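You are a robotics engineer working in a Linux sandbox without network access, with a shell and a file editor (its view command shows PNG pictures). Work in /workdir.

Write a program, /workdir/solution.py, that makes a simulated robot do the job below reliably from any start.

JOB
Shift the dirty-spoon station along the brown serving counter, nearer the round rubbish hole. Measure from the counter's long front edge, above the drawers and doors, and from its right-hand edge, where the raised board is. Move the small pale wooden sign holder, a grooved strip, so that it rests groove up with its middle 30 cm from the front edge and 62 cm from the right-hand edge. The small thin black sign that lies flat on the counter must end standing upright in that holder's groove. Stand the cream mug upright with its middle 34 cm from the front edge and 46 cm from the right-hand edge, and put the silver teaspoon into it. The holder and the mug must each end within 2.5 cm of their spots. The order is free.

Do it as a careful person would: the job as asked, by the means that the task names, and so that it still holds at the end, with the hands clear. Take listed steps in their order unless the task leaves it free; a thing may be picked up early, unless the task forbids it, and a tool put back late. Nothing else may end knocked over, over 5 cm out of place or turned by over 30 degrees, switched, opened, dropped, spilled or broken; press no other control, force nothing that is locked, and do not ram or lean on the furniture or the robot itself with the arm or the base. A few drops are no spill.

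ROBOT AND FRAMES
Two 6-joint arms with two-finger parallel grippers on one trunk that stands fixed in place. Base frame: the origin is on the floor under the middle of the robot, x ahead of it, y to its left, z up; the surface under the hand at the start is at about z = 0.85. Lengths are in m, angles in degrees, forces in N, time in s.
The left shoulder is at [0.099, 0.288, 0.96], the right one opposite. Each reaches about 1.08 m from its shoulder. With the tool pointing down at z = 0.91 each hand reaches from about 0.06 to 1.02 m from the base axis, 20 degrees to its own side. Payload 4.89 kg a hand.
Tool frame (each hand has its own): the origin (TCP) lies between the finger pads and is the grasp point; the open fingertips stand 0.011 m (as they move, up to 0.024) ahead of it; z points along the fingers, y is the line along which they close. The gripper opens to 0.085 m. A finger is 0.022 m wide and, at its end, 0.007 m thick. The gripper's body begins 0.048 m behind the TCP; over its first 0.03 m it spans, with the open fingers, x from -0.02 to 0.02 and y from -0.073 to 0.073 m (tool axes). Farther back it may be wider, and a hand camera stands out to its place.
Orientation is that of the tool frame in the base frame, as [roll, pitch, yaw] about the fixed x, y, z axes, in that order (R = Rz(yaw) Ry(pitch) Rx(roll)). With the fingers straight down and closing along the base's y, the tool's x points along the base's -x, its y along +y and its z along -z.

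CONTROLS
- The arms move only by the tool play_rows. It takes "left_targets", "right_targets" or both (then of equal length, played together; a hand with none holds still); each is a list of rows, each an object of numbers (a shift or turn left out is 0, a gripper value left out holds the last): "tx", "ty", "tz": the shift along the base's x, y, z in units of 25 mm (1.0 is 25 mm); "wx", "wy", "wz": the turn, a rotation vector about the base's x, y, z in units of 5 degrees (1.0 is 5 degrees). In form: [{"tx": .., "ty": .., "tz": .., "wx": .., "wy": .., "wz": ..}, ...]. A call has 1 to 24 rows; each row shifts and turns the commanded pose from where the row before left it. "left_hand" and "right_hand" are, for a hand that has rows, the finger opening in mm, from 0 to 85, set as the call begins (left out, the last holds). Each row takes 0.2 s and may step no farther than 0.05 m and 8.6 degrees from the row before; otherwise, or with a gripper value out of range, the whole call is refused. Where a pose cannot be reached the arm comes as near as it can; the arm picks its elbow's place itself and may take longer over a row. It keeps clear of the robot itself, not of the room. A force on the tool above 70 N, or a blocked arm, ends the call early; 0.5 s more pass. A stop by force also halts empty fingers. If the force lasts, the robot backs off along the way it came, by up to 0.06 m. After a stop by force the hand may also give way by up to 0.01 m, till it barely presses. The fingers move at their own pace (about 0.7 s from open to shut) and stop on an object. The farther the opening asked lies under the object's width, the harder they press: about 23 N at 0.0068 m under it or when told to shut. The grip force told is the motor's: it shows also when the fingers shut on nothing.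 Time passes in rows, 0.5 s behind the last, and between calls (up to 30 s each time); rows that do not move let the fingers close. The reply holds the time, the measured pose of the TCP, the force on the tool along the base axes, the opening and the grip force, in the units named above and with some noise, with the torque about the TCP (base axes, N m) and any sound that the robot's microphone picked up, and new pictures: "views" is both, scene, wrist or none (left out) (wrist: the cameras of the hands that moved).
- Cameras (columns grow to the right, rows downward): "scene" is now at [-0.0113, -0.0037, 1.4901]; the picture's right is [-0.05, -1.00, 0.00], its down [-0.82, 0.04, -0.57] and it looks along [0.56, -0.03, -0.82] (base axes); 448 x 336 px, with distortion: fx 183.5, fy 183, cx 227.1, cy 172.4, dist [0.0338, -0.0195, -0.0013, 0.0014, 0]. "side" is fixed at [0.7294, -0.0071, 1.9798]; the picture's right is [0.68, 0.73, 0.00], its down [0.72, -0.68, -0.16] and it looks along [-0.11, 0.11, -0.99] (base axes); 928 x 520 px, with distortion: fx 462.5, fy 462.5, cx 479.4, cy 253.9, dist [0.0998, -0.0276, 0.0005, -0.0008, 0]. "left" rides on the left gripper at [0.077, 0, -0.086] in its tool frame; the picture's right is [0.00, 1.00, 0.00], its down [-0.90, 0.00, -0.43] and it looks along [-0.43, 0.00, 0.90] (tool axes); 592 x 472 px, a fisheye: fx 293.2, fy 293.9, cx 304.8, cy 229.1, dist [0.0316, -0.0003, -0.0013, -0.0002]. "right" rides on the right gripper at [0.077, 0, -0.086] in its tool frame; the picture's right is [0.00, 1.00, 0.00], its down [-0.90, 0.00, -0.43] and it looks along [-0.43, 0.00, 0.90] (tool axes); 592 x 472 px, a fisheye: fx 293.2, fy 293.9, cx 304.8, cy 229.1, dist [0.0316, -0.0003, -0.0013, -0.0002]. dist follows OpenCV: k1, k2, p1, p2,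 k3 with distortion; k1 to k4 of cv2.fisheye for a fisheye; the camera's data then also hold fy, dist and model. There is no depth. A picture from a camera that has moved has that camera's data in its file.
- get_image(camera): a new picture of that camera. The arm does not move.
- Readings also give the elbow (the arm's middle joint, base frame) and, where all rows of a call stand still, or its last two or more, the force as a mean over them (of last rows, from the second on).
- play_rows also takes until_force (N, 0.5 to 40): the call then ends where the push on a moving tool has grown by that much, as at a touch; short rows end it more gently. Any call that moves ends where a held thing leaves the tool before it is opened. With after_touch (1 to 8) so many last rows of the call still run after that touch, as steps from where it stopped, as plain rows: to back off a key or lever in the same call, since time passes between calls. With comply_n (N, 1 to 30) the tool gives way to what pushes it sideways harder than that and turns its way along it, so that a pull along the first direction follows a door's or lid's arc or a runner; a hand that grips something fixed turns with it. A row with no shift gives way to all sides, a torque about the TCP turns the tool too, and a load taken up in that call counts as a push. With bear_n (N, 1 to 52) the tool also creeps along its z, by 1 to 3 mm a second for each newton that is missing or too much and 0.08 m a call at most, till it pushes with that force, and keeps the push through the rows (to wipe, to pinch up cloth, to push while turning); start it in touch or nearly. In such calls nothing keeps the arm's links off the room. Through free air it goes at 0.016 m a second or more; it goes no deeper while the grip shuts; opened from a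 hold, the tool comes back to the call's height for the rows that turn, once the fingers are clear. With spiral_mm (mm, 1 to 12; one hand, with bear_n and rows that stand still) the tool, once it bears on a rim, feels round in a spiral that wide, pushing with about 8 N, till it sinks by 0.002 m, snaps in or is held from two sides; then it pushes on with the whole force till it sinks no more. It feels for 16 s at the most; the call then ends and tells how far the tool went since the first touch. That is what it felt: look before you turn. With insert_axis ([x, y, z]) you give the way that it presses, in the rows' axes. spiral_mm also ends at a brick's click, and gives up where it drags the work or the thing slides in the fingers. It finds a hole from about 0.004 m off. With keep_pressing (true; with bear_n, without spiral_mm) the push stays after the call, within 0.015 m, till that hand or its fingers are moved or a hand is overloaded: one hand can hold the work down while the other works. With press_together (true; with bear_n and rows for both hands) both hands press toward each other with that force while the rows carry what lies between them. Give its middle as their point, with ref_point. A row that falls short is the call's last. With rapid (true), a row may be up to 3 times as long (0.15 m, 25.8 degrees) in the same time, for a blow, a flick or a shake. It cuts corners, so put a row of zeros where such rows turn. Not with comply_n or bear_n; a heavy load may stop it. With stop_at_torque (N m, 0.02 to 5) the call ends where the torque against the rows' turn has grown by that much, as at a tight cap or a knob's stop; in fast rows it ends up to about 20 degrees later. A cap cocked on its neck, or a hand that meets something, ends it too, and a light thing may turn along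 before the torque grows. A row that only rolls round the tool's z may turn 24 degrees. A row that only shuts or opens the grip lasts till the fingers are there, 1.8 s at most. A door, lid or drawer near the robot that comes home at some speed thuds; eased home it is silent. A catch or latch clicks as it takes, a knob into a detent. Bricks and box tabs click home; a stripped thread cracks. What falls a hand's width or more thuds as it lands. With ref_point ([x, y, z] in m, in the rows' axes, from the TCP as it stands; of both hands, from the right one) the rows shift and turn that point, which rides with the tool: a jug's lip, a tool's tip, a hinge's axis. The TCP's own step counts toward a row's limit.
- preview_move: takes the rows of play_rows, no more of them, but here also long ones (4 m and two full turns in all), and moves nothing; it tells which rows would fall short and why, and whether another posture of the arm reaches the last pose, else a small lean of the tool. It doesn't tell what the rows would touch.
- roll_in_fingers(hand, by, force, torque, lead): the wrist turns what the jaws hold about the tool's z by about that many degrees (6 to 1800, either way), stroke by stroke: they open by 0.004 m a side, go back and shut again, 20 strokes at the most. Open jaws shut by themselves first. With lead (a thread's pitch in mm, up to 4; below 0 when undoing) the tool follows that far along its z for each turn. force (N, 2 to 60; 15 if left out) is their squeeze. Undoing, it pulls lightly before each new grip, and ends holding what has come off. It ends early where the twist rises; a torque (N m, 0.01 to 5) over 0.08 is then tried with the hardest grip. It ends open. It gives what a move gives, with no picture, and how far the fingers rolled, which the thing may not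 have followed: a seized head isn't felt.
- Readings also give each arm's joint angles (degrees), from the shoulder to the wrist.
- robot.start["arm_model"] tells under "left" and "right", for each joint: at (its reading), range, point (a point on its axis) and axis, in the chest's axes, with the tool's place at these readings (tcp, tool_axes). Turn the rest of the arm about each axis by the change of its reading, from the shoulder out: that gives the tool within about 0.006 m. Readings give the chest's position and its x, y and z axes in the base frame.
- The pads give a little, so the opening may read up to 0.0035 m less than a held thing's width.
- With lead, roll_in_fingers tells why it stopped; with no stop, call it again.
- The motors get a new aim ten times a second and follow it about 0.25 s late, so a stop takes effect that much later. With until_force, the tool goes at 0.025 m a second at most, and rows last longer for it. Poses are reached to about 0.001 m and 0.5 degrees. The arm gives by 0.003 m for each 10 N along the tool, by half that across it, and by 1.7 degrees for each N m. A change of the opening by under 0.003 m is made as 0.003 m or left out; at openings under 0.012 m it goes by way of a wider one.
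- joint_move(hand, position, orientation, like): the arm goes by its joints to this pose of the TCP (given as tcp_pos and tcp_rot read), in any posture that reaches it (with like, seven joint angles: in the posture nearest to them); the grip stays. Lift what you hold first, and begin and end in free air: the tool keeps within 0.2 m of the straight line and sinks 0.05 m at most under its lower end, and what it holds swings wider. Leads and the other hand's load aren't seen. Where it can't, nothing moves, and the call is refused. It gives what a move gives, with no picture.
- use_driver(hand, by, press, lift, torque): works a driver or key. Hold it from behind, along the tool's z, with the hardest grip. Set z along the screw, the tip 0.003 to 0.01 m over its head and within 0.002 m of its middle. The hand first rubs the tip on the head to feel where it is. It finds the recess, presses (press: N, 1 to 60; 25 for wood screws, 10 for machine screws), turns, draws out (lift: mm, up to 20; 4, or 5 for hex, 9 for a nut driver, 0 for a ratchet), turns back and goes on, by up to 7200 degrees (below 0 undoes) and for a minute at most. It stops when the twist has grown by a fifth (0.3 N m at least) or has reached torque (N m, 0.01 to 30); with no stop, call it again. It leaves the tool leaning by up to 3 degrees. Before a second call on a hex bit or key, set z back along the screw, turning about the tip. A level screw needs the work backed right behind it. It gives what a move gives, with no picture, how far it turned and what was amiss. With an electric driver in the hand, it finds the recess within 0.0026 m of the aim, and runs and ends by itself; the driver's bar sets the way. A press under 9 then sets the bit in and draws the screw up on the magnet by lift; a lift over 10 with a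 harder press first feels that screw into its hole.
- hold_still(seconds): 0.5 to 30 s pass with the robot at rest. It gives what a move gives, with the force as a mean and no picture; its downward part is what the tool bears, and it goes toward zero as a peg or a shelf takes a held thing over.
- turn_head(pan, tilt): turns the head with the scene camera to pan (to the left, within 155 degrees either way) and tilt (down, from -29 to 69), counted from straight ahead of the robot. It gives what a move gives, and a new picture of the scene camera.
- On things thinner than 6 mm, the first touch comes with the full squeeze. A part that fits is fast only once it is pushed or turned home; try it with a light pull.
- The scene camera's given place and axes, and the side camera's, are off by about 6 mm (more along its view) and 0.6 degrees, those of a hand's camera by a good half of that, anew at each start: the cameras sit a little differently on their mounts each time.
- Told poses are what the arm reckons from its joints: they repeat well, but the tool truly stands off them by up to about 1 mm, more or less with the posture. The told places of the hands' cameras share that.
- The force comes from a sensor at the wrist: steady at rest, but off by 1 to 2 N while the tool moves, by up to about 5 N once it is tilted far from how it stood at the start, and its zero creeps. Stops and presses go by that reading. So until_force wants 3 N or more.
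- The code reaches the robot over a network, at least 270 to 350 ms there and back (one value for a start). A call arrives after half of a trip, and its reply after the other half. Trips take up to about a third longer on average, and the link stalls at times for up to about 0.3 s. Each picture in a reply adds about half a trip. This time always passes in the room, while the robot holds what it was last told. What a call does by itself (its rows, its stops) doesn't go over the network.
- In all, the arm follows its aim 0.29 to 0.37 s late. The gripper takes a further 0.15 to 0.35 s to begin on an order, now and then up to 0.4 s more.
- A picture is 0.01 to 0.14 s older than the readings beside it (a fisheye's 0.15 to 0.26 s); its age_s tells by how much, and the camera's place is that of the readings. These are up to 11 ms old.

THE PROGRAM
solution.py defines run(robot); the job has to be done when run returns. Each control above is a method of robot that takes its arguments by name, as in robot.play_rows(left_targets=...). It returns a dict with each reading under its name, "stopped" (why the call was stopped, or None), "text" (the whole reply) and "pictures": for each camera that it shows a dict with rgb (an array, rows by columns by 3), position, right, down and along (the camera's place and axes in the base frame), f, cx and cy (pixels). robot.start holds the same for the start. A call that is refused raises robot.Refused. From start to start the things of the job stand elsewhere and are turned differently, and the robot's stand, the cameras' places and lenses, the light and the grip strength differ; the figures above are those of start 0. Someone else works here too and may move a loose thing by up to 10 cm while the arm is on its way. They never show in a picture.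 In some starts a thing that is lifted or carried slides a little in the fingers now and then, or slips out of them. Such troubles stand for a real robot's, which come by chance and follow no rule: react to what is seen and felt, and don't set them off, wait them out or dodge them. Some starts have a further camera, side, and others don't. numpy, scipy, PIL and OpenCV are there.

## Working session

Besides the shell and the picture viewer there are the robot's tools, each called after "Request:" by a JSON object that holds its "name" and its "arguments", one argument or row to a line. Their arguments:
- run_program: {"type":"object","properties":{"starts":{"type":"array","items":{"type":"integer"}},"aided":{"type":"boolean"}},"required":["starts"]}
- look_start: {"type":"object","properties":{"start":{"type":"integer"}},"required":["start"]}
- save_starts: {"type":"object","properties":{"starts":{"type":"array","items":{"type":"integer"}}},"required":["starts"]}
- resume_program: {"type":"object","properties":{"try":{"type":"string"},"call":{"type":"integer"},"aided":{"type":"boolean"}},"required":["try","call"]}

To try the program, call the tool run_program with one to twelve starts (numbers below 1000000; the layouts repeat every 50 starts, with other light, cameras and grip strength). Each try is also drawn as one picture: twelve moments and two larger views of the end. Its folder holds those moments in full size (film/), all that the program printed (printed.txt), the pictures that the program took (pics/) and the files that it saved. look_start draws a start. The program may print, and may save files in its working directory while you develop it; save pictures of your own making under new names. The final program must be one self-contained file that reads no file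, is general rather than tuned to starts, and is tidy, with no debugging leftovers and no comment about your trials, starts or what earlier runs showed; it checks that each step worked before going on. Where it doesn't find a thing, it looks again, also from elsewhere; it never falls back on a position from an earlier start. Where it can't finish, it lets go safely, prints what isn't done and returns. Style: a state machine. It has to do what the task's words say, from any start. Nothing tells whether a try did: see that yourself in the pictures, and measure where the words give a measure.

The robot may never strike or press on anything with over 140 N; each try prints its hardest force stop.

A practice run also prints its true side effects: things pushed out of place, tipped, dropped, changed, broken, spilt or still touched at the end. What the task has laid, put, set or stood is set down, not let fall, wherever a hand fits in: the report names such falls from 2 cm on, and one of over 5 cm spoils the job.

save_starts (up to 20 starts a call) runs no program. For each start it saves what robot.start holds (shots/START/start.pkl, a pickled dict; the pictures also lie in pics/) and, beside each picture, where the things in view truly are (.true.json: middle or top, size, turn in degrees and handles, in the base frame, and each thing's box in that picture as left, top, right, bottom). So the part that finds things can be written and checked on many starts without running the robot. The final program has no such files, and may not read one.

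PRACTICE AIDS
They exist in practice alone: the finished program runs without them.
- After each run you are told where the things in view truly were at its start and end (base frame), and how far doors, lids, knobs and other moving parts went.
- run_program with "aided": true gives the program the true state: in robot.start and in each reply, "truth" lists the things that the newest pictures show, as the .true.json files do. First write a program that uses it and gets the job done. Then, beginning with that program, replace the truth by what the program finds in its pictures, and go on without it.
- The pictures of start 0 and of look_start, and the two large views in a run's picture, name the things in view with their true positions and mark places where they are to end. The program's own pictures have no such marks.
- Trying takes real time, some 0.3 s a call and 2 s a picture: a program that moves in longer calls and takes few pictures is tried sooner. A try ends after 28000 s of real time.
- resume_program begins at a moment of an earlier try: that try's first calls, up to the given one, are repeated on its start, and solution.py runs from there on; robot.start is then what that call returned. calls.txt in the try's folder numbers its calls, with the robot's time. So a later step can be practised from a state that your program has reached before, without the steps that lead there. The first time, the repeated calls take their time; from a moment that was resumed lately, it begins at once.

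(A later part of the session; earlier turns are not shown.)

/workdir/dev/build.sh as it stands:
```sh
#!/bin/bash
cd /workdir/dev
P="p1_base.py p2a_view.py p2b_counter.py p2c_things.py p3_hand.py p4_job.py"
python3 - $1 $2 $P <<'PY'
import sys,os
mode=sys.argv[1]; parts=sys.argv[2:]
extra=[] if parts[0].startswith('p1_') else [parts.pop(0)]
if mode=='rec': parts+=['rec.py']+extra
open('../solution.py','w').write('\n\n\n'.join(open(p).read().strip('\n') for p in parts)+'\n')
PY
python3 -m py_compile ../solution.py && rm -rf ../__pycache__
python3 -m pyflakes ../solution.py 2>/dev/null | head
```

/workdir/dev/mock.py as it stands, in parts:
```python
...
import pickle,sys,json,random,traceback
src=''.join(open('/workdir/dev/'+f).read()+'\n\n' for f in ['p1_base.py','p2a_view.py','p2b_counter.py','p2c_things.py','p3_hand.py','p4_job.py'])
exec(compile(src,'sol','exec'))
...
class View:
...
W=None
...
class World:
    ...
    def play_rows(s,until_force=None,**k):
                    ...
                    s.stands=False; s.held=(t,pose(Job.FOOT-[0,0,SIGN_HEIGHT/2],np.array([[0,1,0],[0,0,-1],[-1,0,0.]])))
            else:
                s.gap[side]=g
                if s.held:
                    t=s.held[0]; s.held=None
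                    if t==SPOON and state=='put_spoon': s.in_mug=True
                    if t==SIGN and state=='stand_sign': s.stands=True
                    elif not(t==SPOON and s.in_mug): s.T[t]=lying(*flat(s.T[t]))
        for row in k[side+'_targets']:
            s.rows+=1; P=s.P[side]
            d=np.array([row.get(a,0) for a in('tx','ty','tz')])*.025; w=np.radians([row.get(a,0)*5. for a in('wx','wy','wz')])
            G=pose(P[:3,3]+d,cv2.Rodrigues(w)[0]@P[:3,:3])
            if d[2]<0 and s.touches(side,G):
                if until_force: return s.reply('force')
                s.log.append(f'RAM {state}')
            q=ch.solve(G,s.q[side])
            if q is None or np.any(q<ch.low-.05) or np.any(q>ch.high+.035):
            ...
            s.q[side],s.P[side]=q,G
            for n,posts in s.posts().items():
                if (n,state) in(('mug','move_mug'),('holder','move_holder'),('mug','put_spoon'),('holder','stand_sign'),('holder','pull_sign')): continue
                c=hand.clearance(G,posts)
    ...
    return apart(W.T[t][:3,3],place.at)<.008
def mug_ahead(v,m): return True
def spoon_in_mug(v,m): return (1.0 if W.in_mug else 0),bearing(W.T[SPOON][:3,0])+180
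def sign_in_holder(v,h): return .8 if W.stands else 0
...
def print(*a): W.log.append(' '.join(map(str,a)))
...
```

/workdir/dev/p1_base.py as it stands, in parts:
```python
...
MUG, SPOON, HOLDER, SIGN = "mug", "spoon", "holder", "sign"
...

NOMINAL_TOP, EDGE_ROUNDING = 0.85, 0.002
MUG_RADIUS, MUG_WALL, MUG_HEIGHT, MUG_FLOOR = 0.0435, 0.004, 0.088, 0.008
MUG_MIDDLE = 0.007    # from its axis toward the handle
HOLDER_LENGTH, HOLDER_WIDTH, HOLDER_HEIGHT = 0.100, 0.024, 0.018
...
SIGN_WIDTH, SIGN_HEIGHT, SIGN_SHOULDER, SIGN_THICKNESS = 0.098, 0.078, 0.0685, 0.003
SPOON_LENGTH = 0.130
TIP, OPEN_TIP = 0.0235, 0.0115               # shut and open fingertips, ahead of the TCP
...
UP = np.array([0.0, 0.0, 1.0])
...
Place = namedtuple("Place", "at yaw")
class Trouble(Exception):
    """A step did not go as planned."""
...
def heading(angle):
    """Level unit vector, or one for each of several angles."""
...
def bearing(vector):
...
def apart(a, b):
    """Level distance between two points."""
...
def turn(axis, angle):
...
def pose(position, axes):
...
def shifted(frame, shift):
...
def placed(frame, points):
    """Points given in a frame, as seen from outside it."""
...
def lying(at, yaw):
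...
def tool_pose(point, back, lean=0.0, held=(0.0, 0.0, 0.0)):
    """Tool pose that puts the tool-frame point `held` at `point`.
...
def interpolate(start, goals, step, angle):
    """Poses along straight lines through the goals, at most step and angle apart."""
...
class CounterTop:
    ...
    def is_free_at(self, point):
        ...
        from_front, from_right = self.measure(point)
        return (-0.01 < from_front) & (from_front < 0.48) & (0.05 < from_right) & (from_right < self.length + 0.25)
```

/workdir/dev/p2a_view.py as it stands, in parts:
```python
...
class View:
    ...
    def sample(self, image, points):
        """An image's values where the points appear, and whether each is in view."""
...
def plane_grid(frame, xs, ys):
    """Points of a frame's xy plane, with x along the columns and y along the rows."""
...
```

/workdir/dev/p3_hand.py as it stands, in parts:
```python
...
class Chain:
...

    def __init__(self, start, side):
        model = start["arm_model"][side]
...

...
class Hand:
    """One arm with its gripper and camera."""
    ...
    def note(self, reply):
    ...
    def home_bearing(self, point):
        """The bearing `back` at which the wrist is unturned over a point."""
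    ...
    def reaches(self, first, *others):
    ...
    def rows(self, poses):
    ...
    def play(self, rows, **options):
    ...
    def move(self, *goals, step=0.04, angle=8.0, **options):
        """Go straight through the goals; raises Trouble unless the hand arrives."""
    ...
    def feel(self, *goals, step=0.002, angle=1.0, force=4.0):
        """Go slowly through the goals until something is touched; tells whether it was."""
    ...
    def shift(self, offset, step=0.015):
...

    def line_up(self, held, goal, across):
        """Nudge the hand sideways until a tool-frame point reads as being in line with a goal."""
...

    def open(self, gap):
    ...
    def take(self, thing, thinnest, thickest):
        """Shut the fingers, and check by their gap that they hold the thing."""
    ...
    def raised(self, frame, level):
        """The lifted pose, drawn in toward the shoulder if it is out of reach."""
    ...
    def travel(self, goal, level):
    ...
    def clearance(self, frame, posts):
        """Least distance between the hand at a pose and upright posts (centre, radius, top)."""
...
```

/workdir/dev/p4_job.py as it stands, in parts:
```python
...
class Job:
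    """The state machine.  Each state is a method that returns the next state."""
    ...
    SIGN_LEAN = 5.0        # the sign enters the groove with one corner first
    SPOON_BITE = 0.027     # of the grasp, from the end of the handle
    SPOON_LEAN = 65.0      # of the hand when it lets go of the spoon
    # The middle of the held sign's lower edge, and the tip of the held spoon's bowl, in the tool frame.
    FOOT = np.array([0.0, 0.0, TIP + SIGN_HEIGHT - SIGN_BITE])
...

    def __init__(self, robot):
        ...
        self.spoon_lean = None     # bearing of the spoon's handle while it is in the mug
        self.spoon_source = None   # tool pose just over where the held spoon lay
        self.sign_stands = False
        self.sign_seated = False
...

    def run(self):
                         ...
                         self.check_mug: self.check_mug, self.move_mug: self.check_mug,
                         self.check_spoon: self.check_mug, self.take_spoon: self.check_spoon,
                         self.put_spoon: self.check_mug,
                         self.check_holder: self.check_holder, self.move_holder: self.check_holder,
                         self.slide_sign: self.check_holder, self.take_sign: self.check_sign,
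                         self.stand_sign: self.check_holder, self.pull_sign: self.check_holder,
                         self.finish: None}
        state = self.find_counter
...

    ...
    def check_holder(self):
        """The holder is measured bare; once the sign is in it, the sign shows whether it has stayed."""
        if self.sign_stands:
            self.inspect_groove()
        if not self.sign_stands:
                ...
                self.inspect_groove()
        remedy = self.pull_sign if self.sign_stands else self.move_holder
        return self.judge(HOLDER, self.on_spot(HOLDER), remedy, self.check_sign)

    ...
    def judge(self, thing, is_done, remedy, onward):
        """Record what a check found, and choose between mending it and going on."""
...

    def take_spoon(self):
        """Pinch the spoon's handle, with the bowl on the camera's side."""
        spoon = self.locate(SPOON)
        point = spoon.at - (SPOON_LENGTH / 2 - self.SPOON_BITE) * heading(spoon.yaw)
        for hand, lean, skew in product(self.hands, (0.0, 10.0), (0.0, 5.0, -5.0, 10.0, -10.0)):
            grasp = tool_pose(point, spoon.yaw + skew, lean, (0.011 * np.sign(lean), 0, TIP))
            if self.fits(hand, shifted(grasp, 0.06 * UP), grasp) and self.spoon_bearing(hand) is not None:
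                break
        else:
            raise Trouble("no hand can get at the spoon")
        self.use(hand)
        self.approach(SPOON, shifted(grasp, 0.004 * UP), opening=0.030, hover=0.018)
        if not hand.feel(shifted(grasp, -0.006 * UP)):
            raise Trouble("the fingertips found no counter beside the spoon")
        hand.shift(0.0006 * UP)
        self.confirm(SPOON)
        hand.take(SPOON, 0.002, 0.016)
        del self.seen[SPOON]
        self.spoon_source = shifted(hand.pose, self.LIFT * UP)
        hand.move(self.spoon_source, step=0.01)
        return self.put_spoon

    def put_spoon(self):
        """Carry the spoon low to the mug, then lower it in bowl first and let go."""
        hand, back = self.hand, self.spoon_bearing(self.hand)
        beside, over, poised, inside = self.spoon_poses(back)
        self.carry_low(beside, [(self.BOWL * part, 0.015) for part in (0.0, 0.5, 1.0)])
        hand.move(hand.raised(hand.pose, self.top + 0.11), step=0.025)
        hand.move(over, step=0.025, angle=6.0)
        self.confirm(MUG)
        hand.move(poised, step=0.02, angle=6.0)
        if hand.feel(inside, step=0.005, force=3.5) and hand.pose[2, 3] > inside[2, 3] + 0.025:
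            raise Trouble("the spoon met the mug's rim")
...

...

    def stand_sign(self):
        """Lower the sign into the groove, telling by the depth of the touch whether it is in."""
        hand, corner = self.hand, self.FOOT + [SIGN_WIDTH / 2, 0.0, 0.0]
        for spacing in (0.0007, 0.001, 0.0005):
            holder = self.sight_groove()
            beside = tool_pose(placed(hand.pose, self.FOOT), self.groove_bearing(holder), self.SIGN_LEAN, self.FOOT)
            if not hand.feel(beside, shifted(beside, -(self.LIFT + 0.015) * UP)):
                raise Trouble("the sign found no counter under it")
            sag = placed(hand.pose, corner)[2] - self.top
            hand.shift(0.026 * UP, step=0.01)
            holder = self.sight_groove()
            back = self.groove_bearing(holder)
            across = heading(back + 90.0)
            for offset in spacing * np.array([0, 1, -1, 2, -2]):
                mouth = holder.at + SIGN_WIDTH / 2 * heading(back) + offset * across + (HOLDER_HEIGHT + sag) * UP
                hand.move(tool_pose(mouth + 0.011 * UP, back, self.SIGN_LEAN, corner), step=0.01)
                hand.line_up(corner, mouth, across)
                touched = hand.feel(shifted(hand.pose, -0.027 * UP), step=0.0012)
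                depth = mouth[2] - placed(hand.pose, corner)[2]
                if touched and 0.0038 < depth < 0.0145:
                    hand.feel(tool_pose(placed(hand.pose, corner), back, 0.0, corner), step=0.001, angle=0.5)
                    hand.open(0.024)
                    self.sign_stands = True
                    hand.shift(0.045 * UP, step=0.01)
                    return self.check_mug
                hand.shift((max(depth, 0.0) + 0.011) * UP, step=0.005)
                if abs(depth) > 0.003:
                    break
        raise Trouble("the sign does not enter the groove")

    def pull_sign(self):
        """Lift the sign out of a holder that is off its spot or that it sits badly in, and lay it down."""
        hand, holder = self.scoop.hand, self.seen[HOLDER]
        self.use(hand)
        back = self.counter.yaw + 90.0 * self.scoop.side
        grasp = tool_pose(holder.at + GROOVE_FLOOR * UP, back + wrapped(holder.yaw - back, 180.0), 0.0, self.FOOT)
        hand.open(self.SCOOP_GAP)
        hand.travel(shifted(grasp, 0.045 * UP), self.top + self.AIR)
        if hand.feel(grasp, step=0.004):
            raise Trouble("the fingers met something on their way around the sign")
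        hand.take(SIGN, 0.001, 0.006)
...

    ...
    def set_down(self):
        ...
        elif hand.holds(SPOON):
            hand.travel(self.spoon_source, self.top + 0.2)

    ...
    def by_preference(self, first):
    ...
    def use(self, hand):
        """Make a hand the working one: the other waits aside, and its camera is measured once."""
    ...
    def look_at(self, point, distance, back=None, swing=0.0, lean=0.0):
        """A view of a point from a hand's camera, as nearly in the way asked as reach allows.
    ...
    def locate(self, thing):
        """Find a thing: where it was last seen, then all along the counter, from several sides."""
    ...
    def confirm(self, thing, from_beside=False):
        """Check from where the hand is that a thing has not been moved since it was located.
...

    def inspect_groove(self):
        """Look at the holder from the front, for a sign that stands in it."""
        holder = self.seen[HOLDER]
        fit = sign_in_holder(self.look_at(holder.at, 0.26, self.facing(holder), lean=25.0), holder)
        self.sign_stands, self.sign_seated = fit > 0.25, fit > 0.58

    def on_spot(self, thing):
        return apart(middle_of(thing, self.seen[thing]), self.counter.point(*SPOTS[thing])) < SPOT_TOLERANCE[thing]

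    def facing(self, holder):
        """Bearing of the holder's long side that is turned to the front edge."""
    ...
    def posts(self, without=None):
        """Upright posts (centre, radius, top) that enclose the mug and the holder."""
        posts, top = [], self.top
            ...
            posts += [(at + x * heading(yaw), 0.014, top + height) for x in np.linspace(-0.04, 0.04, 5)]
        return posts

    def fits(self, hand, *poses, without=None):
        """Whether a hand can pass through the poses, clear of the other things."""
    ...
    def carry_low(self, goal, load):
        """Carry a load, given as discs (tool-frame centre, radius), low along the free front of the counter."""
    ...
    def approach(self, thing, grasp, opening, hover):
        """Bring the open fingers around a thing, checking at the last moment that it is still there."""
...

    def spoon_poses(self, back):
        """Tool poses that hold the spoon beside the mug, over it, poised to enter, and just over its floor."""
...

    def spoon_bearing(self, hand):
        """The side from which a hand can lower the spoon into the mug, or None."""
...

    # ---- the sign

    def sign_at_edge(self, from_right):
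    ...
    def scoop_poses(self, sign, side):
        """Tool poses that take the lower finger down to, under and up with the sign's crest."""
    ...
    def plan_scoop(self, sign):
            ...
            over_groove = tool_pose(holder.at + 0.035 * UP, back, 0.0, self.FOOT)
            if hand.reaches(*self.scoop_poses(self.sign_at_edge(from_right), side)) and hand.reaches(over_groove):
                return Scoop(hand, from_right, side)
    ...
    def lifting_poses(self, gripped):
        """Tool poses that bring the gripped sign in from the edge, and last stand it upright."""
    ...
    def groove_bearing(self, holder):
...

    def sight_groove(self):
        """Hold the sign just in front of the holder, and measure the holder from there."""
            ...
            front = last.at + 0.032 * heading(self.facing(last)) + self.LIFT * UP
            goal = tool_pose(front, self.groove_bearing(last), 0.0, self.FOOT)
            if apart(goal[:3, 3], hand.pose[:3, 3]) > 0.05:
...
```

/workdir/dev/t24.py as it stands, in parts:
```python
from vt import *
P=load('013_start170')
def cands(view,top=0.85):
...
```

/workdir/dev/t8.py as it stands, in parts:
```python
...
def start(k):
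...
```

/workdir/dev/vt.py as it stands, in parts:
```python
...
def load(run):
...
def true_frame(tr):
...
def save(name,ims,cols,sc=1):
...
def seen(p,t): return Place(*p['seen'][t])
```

```bash
cd /workdir/dev; ls -d ../runs/* /workdir/* | tr '\n' ' ' | cut -c1-1500; echo; grep -il drag ../runs/*/printed.txt; for f in $(grep -il drag ../runs/*/printed.txt | head -3); do echo $f; grep -i -A3 "^drag\| drag" $f | cut -c1-200 | head -14; done; python3 - <<'E'
from vt import *
P=load('013_start170'); c=true_frame(P[0]['truth'])
ims=[]
for i in (11,):
    v=View(P[i]); g=plane_grid(lying(c.corner+0.01*UP,c.yaw+90),np.arange(1.5,-0.05,-0.0015),np.arange(-0.8,0.05,0.0015))
    im,ok=v.sample(v.rgb,g); im=im.astype(np.uint8).copy()
    for u in(0.3,0.4,0.5,0.6): y=int((0.8-u)/0.0015); cv2.line(im,(0,y),(im.shape[1],y),(0,255,0),1); cv2.putText(im,str(u),(2,y),0,0.4,(255,255,255))
    for vv in np.arange(0.2,1.5,0.2): x=int((1.5-vv)/0.0015); cv2.line(im,(x,0),(x,im.shape[0]),(0,255,0),1); cv2.putText(im,'%.1f'%vv,(x,550),0,0.4,(255,255,255))
    ims.append(im)
save('d',ims,1,1)
E
```

```text
../runs/003_start20 ../runs/004_start0 ../runs/005_start7 ../runs/006_start1 ../runs/007_start1 ../runs/008_start2 ../runs/009_start2 ../runs/010_start0 ../runs/010_start20 ../runs/010_start28 ../runs/010_start53 ../runs/010_start55 ../runs/010_start61 ../runs/011_start55 ../runs/011_start61 ../runs/012_start100 ../runs/012_start107 ../runs/012_start120 ../runs/012_start128 ../runs/013_start103 ../runs/013_start104 ../runs/013_start106 ../runs/013_start108 ../runs/013_start109 ../runs/013_start157 ../runs/013_start170 ../runs/013_start178 ../runs/015_start103 /workdir/dev /workdir/mont.py /workdir/pics /workdir/runs /workdir/shots /workdir/solution.py /workdir/start0 /workdir/summ.py /workdir/v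 

../runs/004_start0/printed.txt
../runs/005_start7/printed.txt
../runs/006_start1/printed.txt
../runs/004_start0/printed.txt
drag right t 15.4 pos [0.3676, 0.0415, 0.8723] err [ 0.7  0.4 -0.1] 0.32 F [2.7, 3.4, 6.8] gap 0.0404 0.5 [42.3, 18.4, 0.0, 111.1, 129.9, 90.0, -2.6]
t: 15.4
left_tcp_pos: [0.3297, 0.6797, 1.1999]
left_tcp_rot: [179.9, -0.1, -160.0]
../runs/005_start7/printed.txt
drag right t 14.2 pos [0.2966, 0.0435, 0.8753] err [ 1.   1.9 -0.2] 0.33 F [2.2, 1.4, 6.2] gap 0.0405 1.4 [48.1, 14.2, 0.0, 116.4, 130.9, 90.1, 3.0]
 right t 15.7 pos [0.2956, 0.0418, 0.9325] err [-1.  -1.7 -2.8] 0.0 F [-0.4, -0.5, -0.5] gap 0.0405 0.2 [48.1, 8.9, 0.0, 112.7, 121.9, 90.2, 3.0]
   TRUE dirty spoons sign [0.288, 0.034, 0.851] -46.0 90 [0.85, 0.853]
 right t 17.4 pos [0.3021, 0.0481, 0.9303] err [-0.3  0.2  0.3] 0.28 F [-0.3, -0.2, 0.4] gap 0.0405 0.0 [47.8, 10.4, 0.0, 111.2, 121.4, 89.8, 3.8]
--
drag right t 23.8 pos [0.296, 0.0417, 0.8754] err [ 0.4  0.1 -0.1] 0.45 F [1.4, 1.4, 4.3] gap 0.0405 0.6 [47.9, 14.0, 0.0, 116.6, 130.7, 89.8, 3.3]
 right t 25.4 pos [0.2955, 0.0408, 0.9327] err [-0.5 -0.9 -2.7] 0.14 F [-0.1, -0.2, -0.3] gap 0.0405 0.1 [47.8, 8.9, 0.0, 112.6, 121.4, 89.8, 3.3]
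   TRUE dirty spoons sign [0.282, 0.028, 0.851] -45.0 90 [0.85, 0.853]
overhang 0.029218866814117603
../runs/006_start1/printed.txt
drag right t 134.8 pos [0.3334, 0.0073, 0.8751] err [ 1.3  1.2 -0.3] 0.49 F [2.6, 1.6, 7.7] gap 0.0403 0.6 [42.0, 12.6, 0.0, 118.5, 131.3, 89.8, -3.4]
 right t 136.4 pos [0.3324, 0.006, 0.9318] err [-1.  -1.3 -3.3] 0.14 F [-0.1, -0.6, 0.2] gap 0.0399 0.0 [42.0, 7.3, 0.0, 114.7, 122.2, 89.8, -3.4]
   TRUE dirty spoons sign [0.323, -0.003, 0.851] -45.0 90 [0.85, 0.853]
 right t 138.2 pos [0.3372, 0.0113, 0.9304] err [0.1 0.2 0.4] 0.37 F [-0.4, -0.5, 0.4] gap 0.0399 0.0 [42.3, 8.6, 0.0, 113.4, 121.9, 90.3, -2.6]
--
drag right t 146.7 pos [0.3328, 0.007, 0.8751] err [ 0.7  0.9 -0.1] 0.14 F [2.5, 1.4, 7.6] gap 0.0403 0.9 [42.1, 12.7, 0.0, 118.4, 131.1, 90.1, -2.7]
 right t 148.4 pos [0.3314, 0.006, 0.9323] err [-1.4 -1.  -2.8] 0.0 F [-0.5, -0.1, 0.2] gap 0.0399 0.1 [42.2, 7.4, 0.0, 114.5, 121.9, 90.1, -2.7]
   TRUE dirty spoons sign [0.318, -0.007, 0.851] -46.0 90 [0.85, 0.853]
overhang 0.029218866814117603
```

View /workdir/v/d.png

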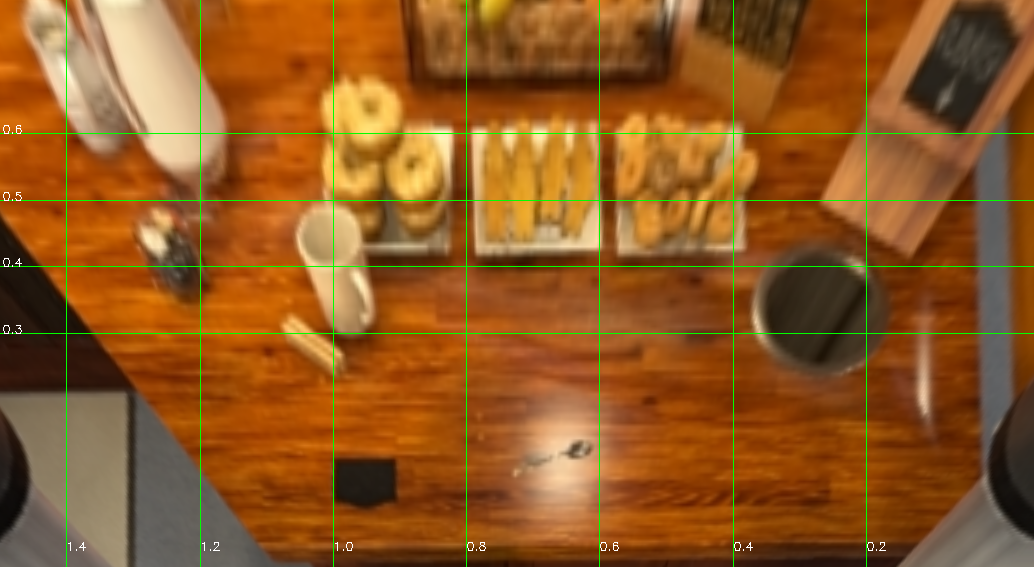

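```bash
cd /workdir/dev; python3 - <<'E'
s=open('p1_base.py').read()
s=s.replace("NOMINAL_TOP, EDGE_ROUNDING = 0.85, 0.002\n","NOMINAL_TOP, EDGE_ROUNDING = 0.85, 0.002\nFOOD_DEPTH, FOOD_HEIGHT = 0.45, 0.1    # the food stands along the back of the counter\n")
s=s.replace("(from_front < 0.48)","(from_front < FOOD_DEPTH + 0.03)")
open('p1_base.py','w').write(s)

s=open('p2c_things.py').read()
s+='''

def dark_patch(view, centre, radius):
    """The middle of a black patch about as large as the sign within a radius of a point, or None."""
    cell = 0.002
    span = np.arange(-radius - 0.06, radius + 0.06, cell)
    grid = plane_grid(lying(centre, 0.0), span, span)
    rgb, visible = view.sample(cv2.GaussianBlur(view.rgb, (0, 0), 0.7), grid)
    black = np.uint8(visible & (orangeness(rgb) < 0.4) & (rgb[..., 0] < 0.6 * np.median(rgb[..., 0][visible])))
    black = cv2.morphologyEx(black, cv2.MORPH_CLOSE, np.ones((7, 7), np.uint8))
    black = cv2.morphologyEx(black, cv2.MORPH_OPEN, np.ones((13, 13), np.uint8))
    _, _, stats, middles = cv2.connectedComponentsWithStats(black)
    for area, (column, row) in zip(stats[1:, cv2.CC_STAT_AREA] * cell ** 2, middles[1:]):
        middle = grid[round(row), round(column)]
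        if 0.5 < area / (SIGN_WIDTH * SIGN_HEIGHT) < 1.5 and apart(middle, centre) < radius:
            return middle
    return None
'''
open('p2c_things.py','w').write(s)

s=open('p4_job.py').read()
def swap(a,b,new):
    global s
    i=s.index(a); j=s.index(b,i); s=s[:i]+new+s[j:]
def rep(a,b):
    global s
    assert s.count(a)==1,(s.count(a),a); s=s.replace(a,b)

swap("    # The middle of the held sign's lower edge","    def __init__",'''    FOOT = np.array([0.0, 0.0, TIP + SIGN_HEIGHT - SIGN_BITE])    # middle of the held sign's lower edge, in the tool frame

''')
rep('''        self.spoon_source = None   # tool pose just over where the held spoon lay
''','''        self.spoon_grasp = None    # tool pose with which the held spoon was taken
        self.fallen = None         # middle of a sign that lies on or against the holder
''')
rep('''self.check_spoon: self.check_mug, self.take_spoon: self.check_spoon,
                         self.put_spoon: self.check_mug,''','''self.check_spoon: self.check_mug, self.take_spoon: self.check_spoon,
                         self.shift_spoon: self.check_spoon, self.put_spoon: self.check_mug,''')
rep('''self.pull_sign: self.check_holder,
                         self.finish: None}''','''self.pull_sign: self.check_holder,
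                         self.drag_sign: self.check_holder, self.finish: None}''')
swap("        if self.sign_stands:\n            self.inspect_groove()","        remedy = self.pull_sign if self.sign_stands else self.move_holder",'''        if self.scoop is not None:
            self.inspect_groove()
            if self.fallen is not None:
                return self.judge(SIGN, False, self.drag_sign, self.finish)
        if not self.sign_stands:
            self.locate(HOLDER)
''')
swap("    def take_spoon(self):","    def put_spoon(self):",'''    def take_spoon(self):
        """Pinch the end of the spoon's handle, with the bowl on the camera's side."""
        spoon = self.locate(SPOON)
        for hand, lean, skew in product(self.hands, (0.0, 10.0), (0.0, 5.0, -5.0, 10.0, -10.0)):
            grasp = self.on_handle(spoon, self.SPOON_BITE, skew, lean)
            if self.fits(hand, shifted(grasp, 0.06 * UP), grasp) and self.plan_spoon(hand, lean) is not None:
                self.pinch_spoon(hand, grasp)
                return self.put_spoon
        return self.shift_spoon

    def shift_spoon(self):
        """Lay a spoon that lies awkwardly on a handier place, taking it in whatever way it can be taken."""
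        spoon = self.seen[SPOON]
        places = [self.counter.point(0.15, from_right) for from_right in (0.7, 0.6, 0.8)]
        place = max(places, key=lambda at: min(0.16, *(apart(at, self.seen[name].at) for name in self.seen if name != SPOON)))
        for hand, lean, bite, skew, swing in product(self.hands, (0.0, 15.0, -15.0, 30.0, -30.0), (0.055, 0.03, 0.075),
                                                     (0.0, 180.0), (70.0, -70.0)):
            target = Place(place, hand.home_bearing(place) + swing + skew)
            grasp, release = (self.on_handle(at, bite, skew, lean) for at in (spoon, target))
            if all(self.fits(hand, shifted(frame, 0.06 * UP), frame) for frame in (grasp, release)):
                break
        else:
            raise Trouble("no hand can get at the spoon")
        self.pinch_spoon(hand, grasp)
        self.carry_low(shifted(release, self.LIFT * UP), [(placed(np.linalg.inv(release), place), 0.03)])
        hand.feel(shifted(release, -0.004 * UP))
        hand.open(0.026)
        self.seen[SPOON] = target
        hand.shift(0.05 * UP)
        return self.check_spoon

''')
swap("        hand, back = self.hand, self.spoon_bearing(self.hand)","        hand.move(hand.raised(hand.pose, self.top + 0.11)",'''        hand, lean = self.hand, -math.degrees(math.asin(self.spoon_grasp[2, 0]))
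        beside, over, poised, inside = self.plan_spoon(hand, lean)
        back = bearing(beside[:3, 0])
        self.carry_low(beside, [(np.array([x, 0.0, TIP]), 0.015) for x in (0.0, 0.05, 0.1)])
''')
swap("    def stand_sign(self):","    def pull_sign(self):",'''    def stand_sign(self):
        """Lower the sign into the groove, telling by the depth of the touch whether it is in.

        The sign may have slid down in the fingers, so depths count from the highest touch so far.
        """
        hand, corner = self.hand, self.FOOT + [SIGN_WIDTH / 2, 0.0, 0.0]
        rim, hover = self.top + HOLDER_HEIGHT, 0.02
        for offsets in ((0.0, 0.0007, -0.0007), (0.0, 0.0014, -0.0014), (0.0003, -0.0004, 0.001, -0.001, 0.002, -0.002)):
            holder = self.sight_groove(rim + hover - self.top)
            back = self.groove_bearing(holder)
            across = heading(back + 90.0)
            for offset in offsets:
                mouth = holder.at + SIGN_WIDTH / 2 * heading(back) + offset * across + (rim - self.top) * UP
                hand.move(tool_pose(mouth + hover * UP, back, self.SIGN_LEAN, corner), step=0.01)
                hand.line_up(corner, mouth, across)
                touched = hand.feel(shifted(hand.pose, -(hover + 0.014) * UP), step=0.0012)
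                depth = rim - placed(hand.pose, corner)[2]
                if touched and depth > 0.0035:
                    hand.feel(tool_pose(placed(hand.pose, corner), back, 0.0, corner), step=0.001, angle=0.5)
                    hand.open(0.024)
                    hand.shift(0.045 * UP, step=0.01)
                    self.sign_stands = True
                    return self.check_mug
                rim, hover = rim - min(depth, 0.0), 0.012
                hand.shift((max(depth, 0.0) + hover) * UP, step=0.005)
                if not touched:
                    break
        raise Trouble("the sign does not enter the groove")

    def drag_sign(self):
        """Draw a sign that lies on or against the holder clear of it, under the fingertips."""
        for hand, swing in product(self.by_preference(self.hand), (0.0, 60.0, -60.0)):
            press = tool_pose(self.fallen, hand.home_bearing(self.fallen) + swing, 0.0, (0.0, 0.0, TIP))
            above, below = shifted(press, 0.04 * UP), shifted(press, -0.016 * UP)
            stroke = 0.13 * self.counter.left
            if self.fits(hand, above, below, shifted(below, stroke), without=HOLDER):
                break
        else:
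            raise Trouble("no hand can get at the fallen sign")
        self.use(hand)
        hand.open(0.015)
        hand.travel(shifted(above, 0.06 * UP), self.top + self.AIR)
        if hand.feel(above, step=0.004) or not hand.feel(below):
            raise Trouble("the fingertips do not find the sign lying there")
        hand.drag(stroke, force=5.0)
        self.seen[SIGN] = Place(np.array([*hand.pose[:2, 3], self.top]), 0.0)
        hand.shift(0.05 * UP)
        return self.check_holder

''')
rep("hand.travel(self.spoon_source, self.top + 0.2)","hand.travel(shifted(self.spoon_grasp, self.LIFT * UP), self.top + 0.2)")
swap("    def inspect_groove(self):","    def on_spot(",'''    def inspect_groove(self):
        """Look at the holder from the front, for a sign that stands in it or lies at it."""
        holder = self.seen[HOLDER]
        view = self.look_at(holder.at, 0.26, self.facing(holder), lean=25.0)
        fit = sign_in_holder(view, holder)
        self.sign_stands, self.sign_seated = fit > 0.25, fit > 0.58
        self.fallen = None if self.sign_stands else dark_patch(view, holder.at + HOLDER_HEIGHT / 2 * UP, 0.1)

''')
rep('''"""Upright posts (centre, radius, top) that enclose the mug and the holder."""''','''"""Upright posts (centre, radius, top) that enclose the mug, the holder and the food."""''')
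rep('''        return posts

    def fits''','''        return posts + [(self.counter.point(FOOD_DEPTH + 0.1, v), 0.1, top + FOOD_HEIGHT) for v in np.arange(0.45, 1.0, 0.05)]

    def fits''')
swap("    def spoon_poses(self, back):","    # ---- the sign",'''    @staticmethod
    def on_handle(spoon, bite, skew, lean):
        """Tool pose with the fingertips on the counter, astride the spoon at a distance from its handle's end."""
        point = spoon.at - (SPOON_LENGTH / 2 - bite) * heading(spoon.yaw)
        corner = 0.011 * np.sign(lean)
        return tool_pose(point + corner * heading(spoon.yaw + skew), spoon.yaw + skew, lean, (corner, 0.0, TIP))

    def pinch_spoon(self, hand, grasp):
        self.use(hand)
        self.approach(SPOON, shifted(grasp, 0.004 * UP), opening=0.030, hover=0.018)
        if not hand.feel(shifted(grasp, -0.006 * UP)):
            raise Trouble("the fingertips found no counter beside the spoon")
        hand.shift(0.0006 * UP)
        self.confirm(SPOON)
        hand.take(SPOON, 0.002, 0.016)
        del self.seen[SPOON]
        self.spoon_grasp = grasp
        hand.shift(self.LIFT * UP, step=0.01)

    def plan_spoon(self, hand, lean):
        """Tool poses that hold the spoon beside the mug, over it, poised to enter and inside it, or None."""
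        mug, posts = self.seen[MUG].at, self.posts()[1:]
        grasp = self.on_handle(Place(np.zeros(3), 0.0), self.SPOON_BITE, 0.0, lean)
        bowl = placed(np.linalg.inv(grasp), [SPOON_LENGTH / 2, 0.0, 0.004])
        for room, swing in product((0.02, 0.004), (0.0, -15.0, 15.0, -30.0, 30.0, -45.0, 45.0)):
            back = hand.home_bearing(mug) + swing
            side = heading(back)
            inside = tool_pose(mug + 0.017 * side + (MUG_FLOOR + 0.005) * UP, back, self.SPOON_LEAN + lean / 2, bowl)
            poses = [tool_pose(mug + 0.15 * side + (grasp[2, 3] + self.LIFT) * UP, back, lean),
                     tool_pose(mug + 0.05 * side + 0.115 * UP, back, 35.0 + lean, bowl), shifted(inside, 0.095 * UP), inside]
            if hand.clearance(inside, posts) > room and hand.reaches(*poses):
                return poses
        return None

''')
rep('''            if hand.reaches(*self.scoop_poses(self.sign_at_edge(from_right), side)) and hand.reaches(over_groove):''',
'''            poses = self.scoop_poses(self.sign_at_edge(from_right), side)
            if hand.reaches(*poses, *self.lifting_poses(poses[-1])) and hand.reaches(over_groove):''')
swap("    def sight_groove(self):","            goal = tool_pose(front",'''    def sight_groove(self, height):
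        """Hold the sign at a height just in front of the holder, and measure the holder from there."""
        hand = self.hand
        for _ in range(3):
            last = self.seen[HOLDER]
            front = last.at + 0.032 * heading(self.facing(last)) + height * UP
''')
open('p4_job.py','w').write(s)

s=open('p3_hand.py').read()
rep('''    def line_up(self''','''    def drag(self, offset, force):
        """Move along a surface that the fingertips touch, bearing on it."""
        stopped = self.play(self.rows(interpolate(self.pose, [shifted(self.pose, offset)], 0.006, 1.0)), bear_n=force)
        if stopped:
            raise Trouble(f"the {self.side} hand was stopped: {stopped}")

    def line_up(self''')
open('p3_hand.py','w').write(s)

s=open('mock.py').read()
rep("def mug_ahead(","def dark_patch(v,c,r): return np.array([*W.T[SIGN][:2,3],c[2]]) if apart(W.T[SIGN][:3,3],c)<r else None\ndef mug_ahead(")
rep("        for row in k[side+'_targets']:\n","        if 'bear_n' in k: s.T[SIGN]=shifted(s.T[SIGN],.025*np.sum([[r['tx'],r['ty'],0] for r in k[side+'_targets']],axis=0)); s.log.append('shove=dragged')\n        for row in k[side+'_targets']:\n")
rep("('holder','pull_sign'))","('holder','pull_sign'),('holder','drag_sign'))")
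rep("if d[2]<0 and s.touches","if d[2]<-1e-9 and s.touches")
open('mock.py','w').write(s)
E
export OMP_NUM_THREADS=1 OPENBLAS_NUM_THREADS=1; time python3 mock.py 0 400 | cut -c1-300 | tail -30
```

```text
37 (45, -0.26, 1.19) {} shove holder uv[0.29 1.  ] | slip sign uv[0.34 0.62] | drag_sign: the right hand has no way to its next pose | Not done: the sign is not standing in the holder.
354 (0, -0.41, 0.64) {('food', 'move_mug'): -3} shove mug uv[0.39 0.94] | Done: the mug and the holder are on their spots, with the spoon and the sign in them.
379 (45, -0.26, 1.24) {} shove holder uv[0.26 1.1 ] | slip sign uv[0.34 0.62] | drag_sign: no hand can get at the fallen sign | Not done: the sign is not standing in the holder.
398 (0, -0.46, 0.74) {('food', 'move_mug'): -2} shove mug uv[0.38 0.94] | Done: the mug and the holder are on their spots, with the spoon and the sign in them.
odd 4
real	5m16.581s
user	10m25.203s
sys	0m0.821s
```

```bash
cd /workdir/dev; python3 - <<'E'
s=open('p4_job.py').read()
def rep(a,b):
    global s
    assert s.count(a)==1,(s.count(a),a); s=s.replace(a,b)
rep('''        for hand, swing in product(self.by_preference(self.hand), (0.0, 60.0, -60.0)):
            press = tool_pose(self.fallen, hand.home_bearing(self.fallen) + swing, 0.0, (0.0, 0.0, TIP))
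            above, below = shifted(press, 0.04 * UP), shifted(press, -0.016 * UP)
            stroke = 0.13 * self.counter.left
            if self.fits(hand, above, below, shifted(below, stroke), without=HOLDER):''','''        stroke = 0.13 * self.counter.left
        for hand, lean in product(self.by_preference(self.hand), (0.0, 12.0, 22.0)):
            press = tool_pose(self.fallen, hand.home_bearing(self.fallen), lean, (0.011 * np.sign(lean), 0.0, TIP))
            high, above, below = (shifted(press, height * UP) for height in (0.1, 0.04, -0.016))
            if self.fits(hand, high, above, below, shifted(below, stroke), without=HOLDER):''')
rep("hand.travel(shifted(above, 0.06 * UP), self.top + self.AIR)","hand.travel(high, self.top + self.AIR)")
rep('''        rim, hover = self.top + HOLDER_HEIGHT, 0.02
''','''        rim = self.top + HOLDER_HEIGHT
''')
rep("self.sight_groove(rim + hover - self.top)","self.sight_groove(rim - self.top + self.SIGN_HOVER)")
rep("mouth + hover * UP","mouth + self.SIGN_HOVER * UP")
rep("-(hover + 0.014) * UP), step=0.0012)","-(self.SIGN_HOVER + 0.014) * UP), step=0.0012)")
rep('''                rim, hover = rim - min(depth, 0.0), 0.012
                hand.shift((max(depth, 0.0) + hover) * UP, step=0.005)
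''','''                rim -= min(depth, 0.0)
                hand.shift((max(depth, 0.0) + self.SIGN_HOVER) * UP, step=0.005)
''')
rep('''    SPOON_BITE = 0.027 ''','''    SIGN_HOVER = 0.019     # of that corner over the holder, before it is lowered
    SPOON_BITE = 0.027 ''')
open('p4_job.py','w').write(s)
E
cat > force1.py <<'E'
# forced scenarios, chosen by the spoon's true place
SCEN={(0.661,-0.168):('front','shift'),(0.637,-0.145):('behind','spoontrouble'),(0.648,-0.151):('lay','pull'),(0.594,-0.072):('top',)}
ON=set()
def once(n):
    if n in ON: ON.remove(n); print('FORCED',n); return True
_run=run
def run(robot):
    sp=[t for t in robot.start['truth'] if t['name']=='teaspoon'][0]['centre']
    for k,v in SCEN.items():
        if math.hypot(k[0]-sp[0],k[1]-sp[1])<0.003: ON.update(v)
    _run(robot)
_lu=Hand.line_up
def line_up(s,held,goal,across):
    if once('lay'): raise Trouble('forced')
    for n,d in(('front',-0.028),('behind',0.007),('top',-0.008)):
        if once(n):
            c=REC.job.counter; s.shift(d*c.inward)
            s.move(pose(s.pose[:3,3],turn(c.left,{'front':8,'behind':-8,'top':8}[n])@s.pose[:3,:3]))
            REC.play_rows(**{s.side+'_targets':[{}]*4,s.side+'_hand':60}); s.note(REC.play_rows(**{s.side+'_targets':[{'tz':1}]*2}))
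            s.play([{}]*4,**{s.side+'_hand':0})
    _lu(s,held,goal,across)
Hand.line_up=line_up
_ts=Job.take_spoon
def take_spoon(s):
    if once('shift'): s.locate(SPOON); return s.shift_spoon
    return _ts(s)
Job.take_spoon=take_spoon
_cf=Job.confirm
def confirm(s,thing,from_beside=False):
    if from_beside and once('spoontrouble'): raise Trouble('forced')
    return _cf(s,thing,from_beside)
Job.confirm=confirm
_cs=Job.check_sign
def check_sign(s):
    if s.sign_stands and once('pull'): s.sign_seated=False
    return _cs(s)
Job.check_sign=check_sign
E
./build.sh rec force1.py; export OMP_NUM_THREADS=1 OPENBLAS_NUM_THREADS=1; python3 mock.py 37 38 | cut -c1-200; python3 mock.py 379 380 | cut -c1-200
```

```text
odd 0
odd 0
```

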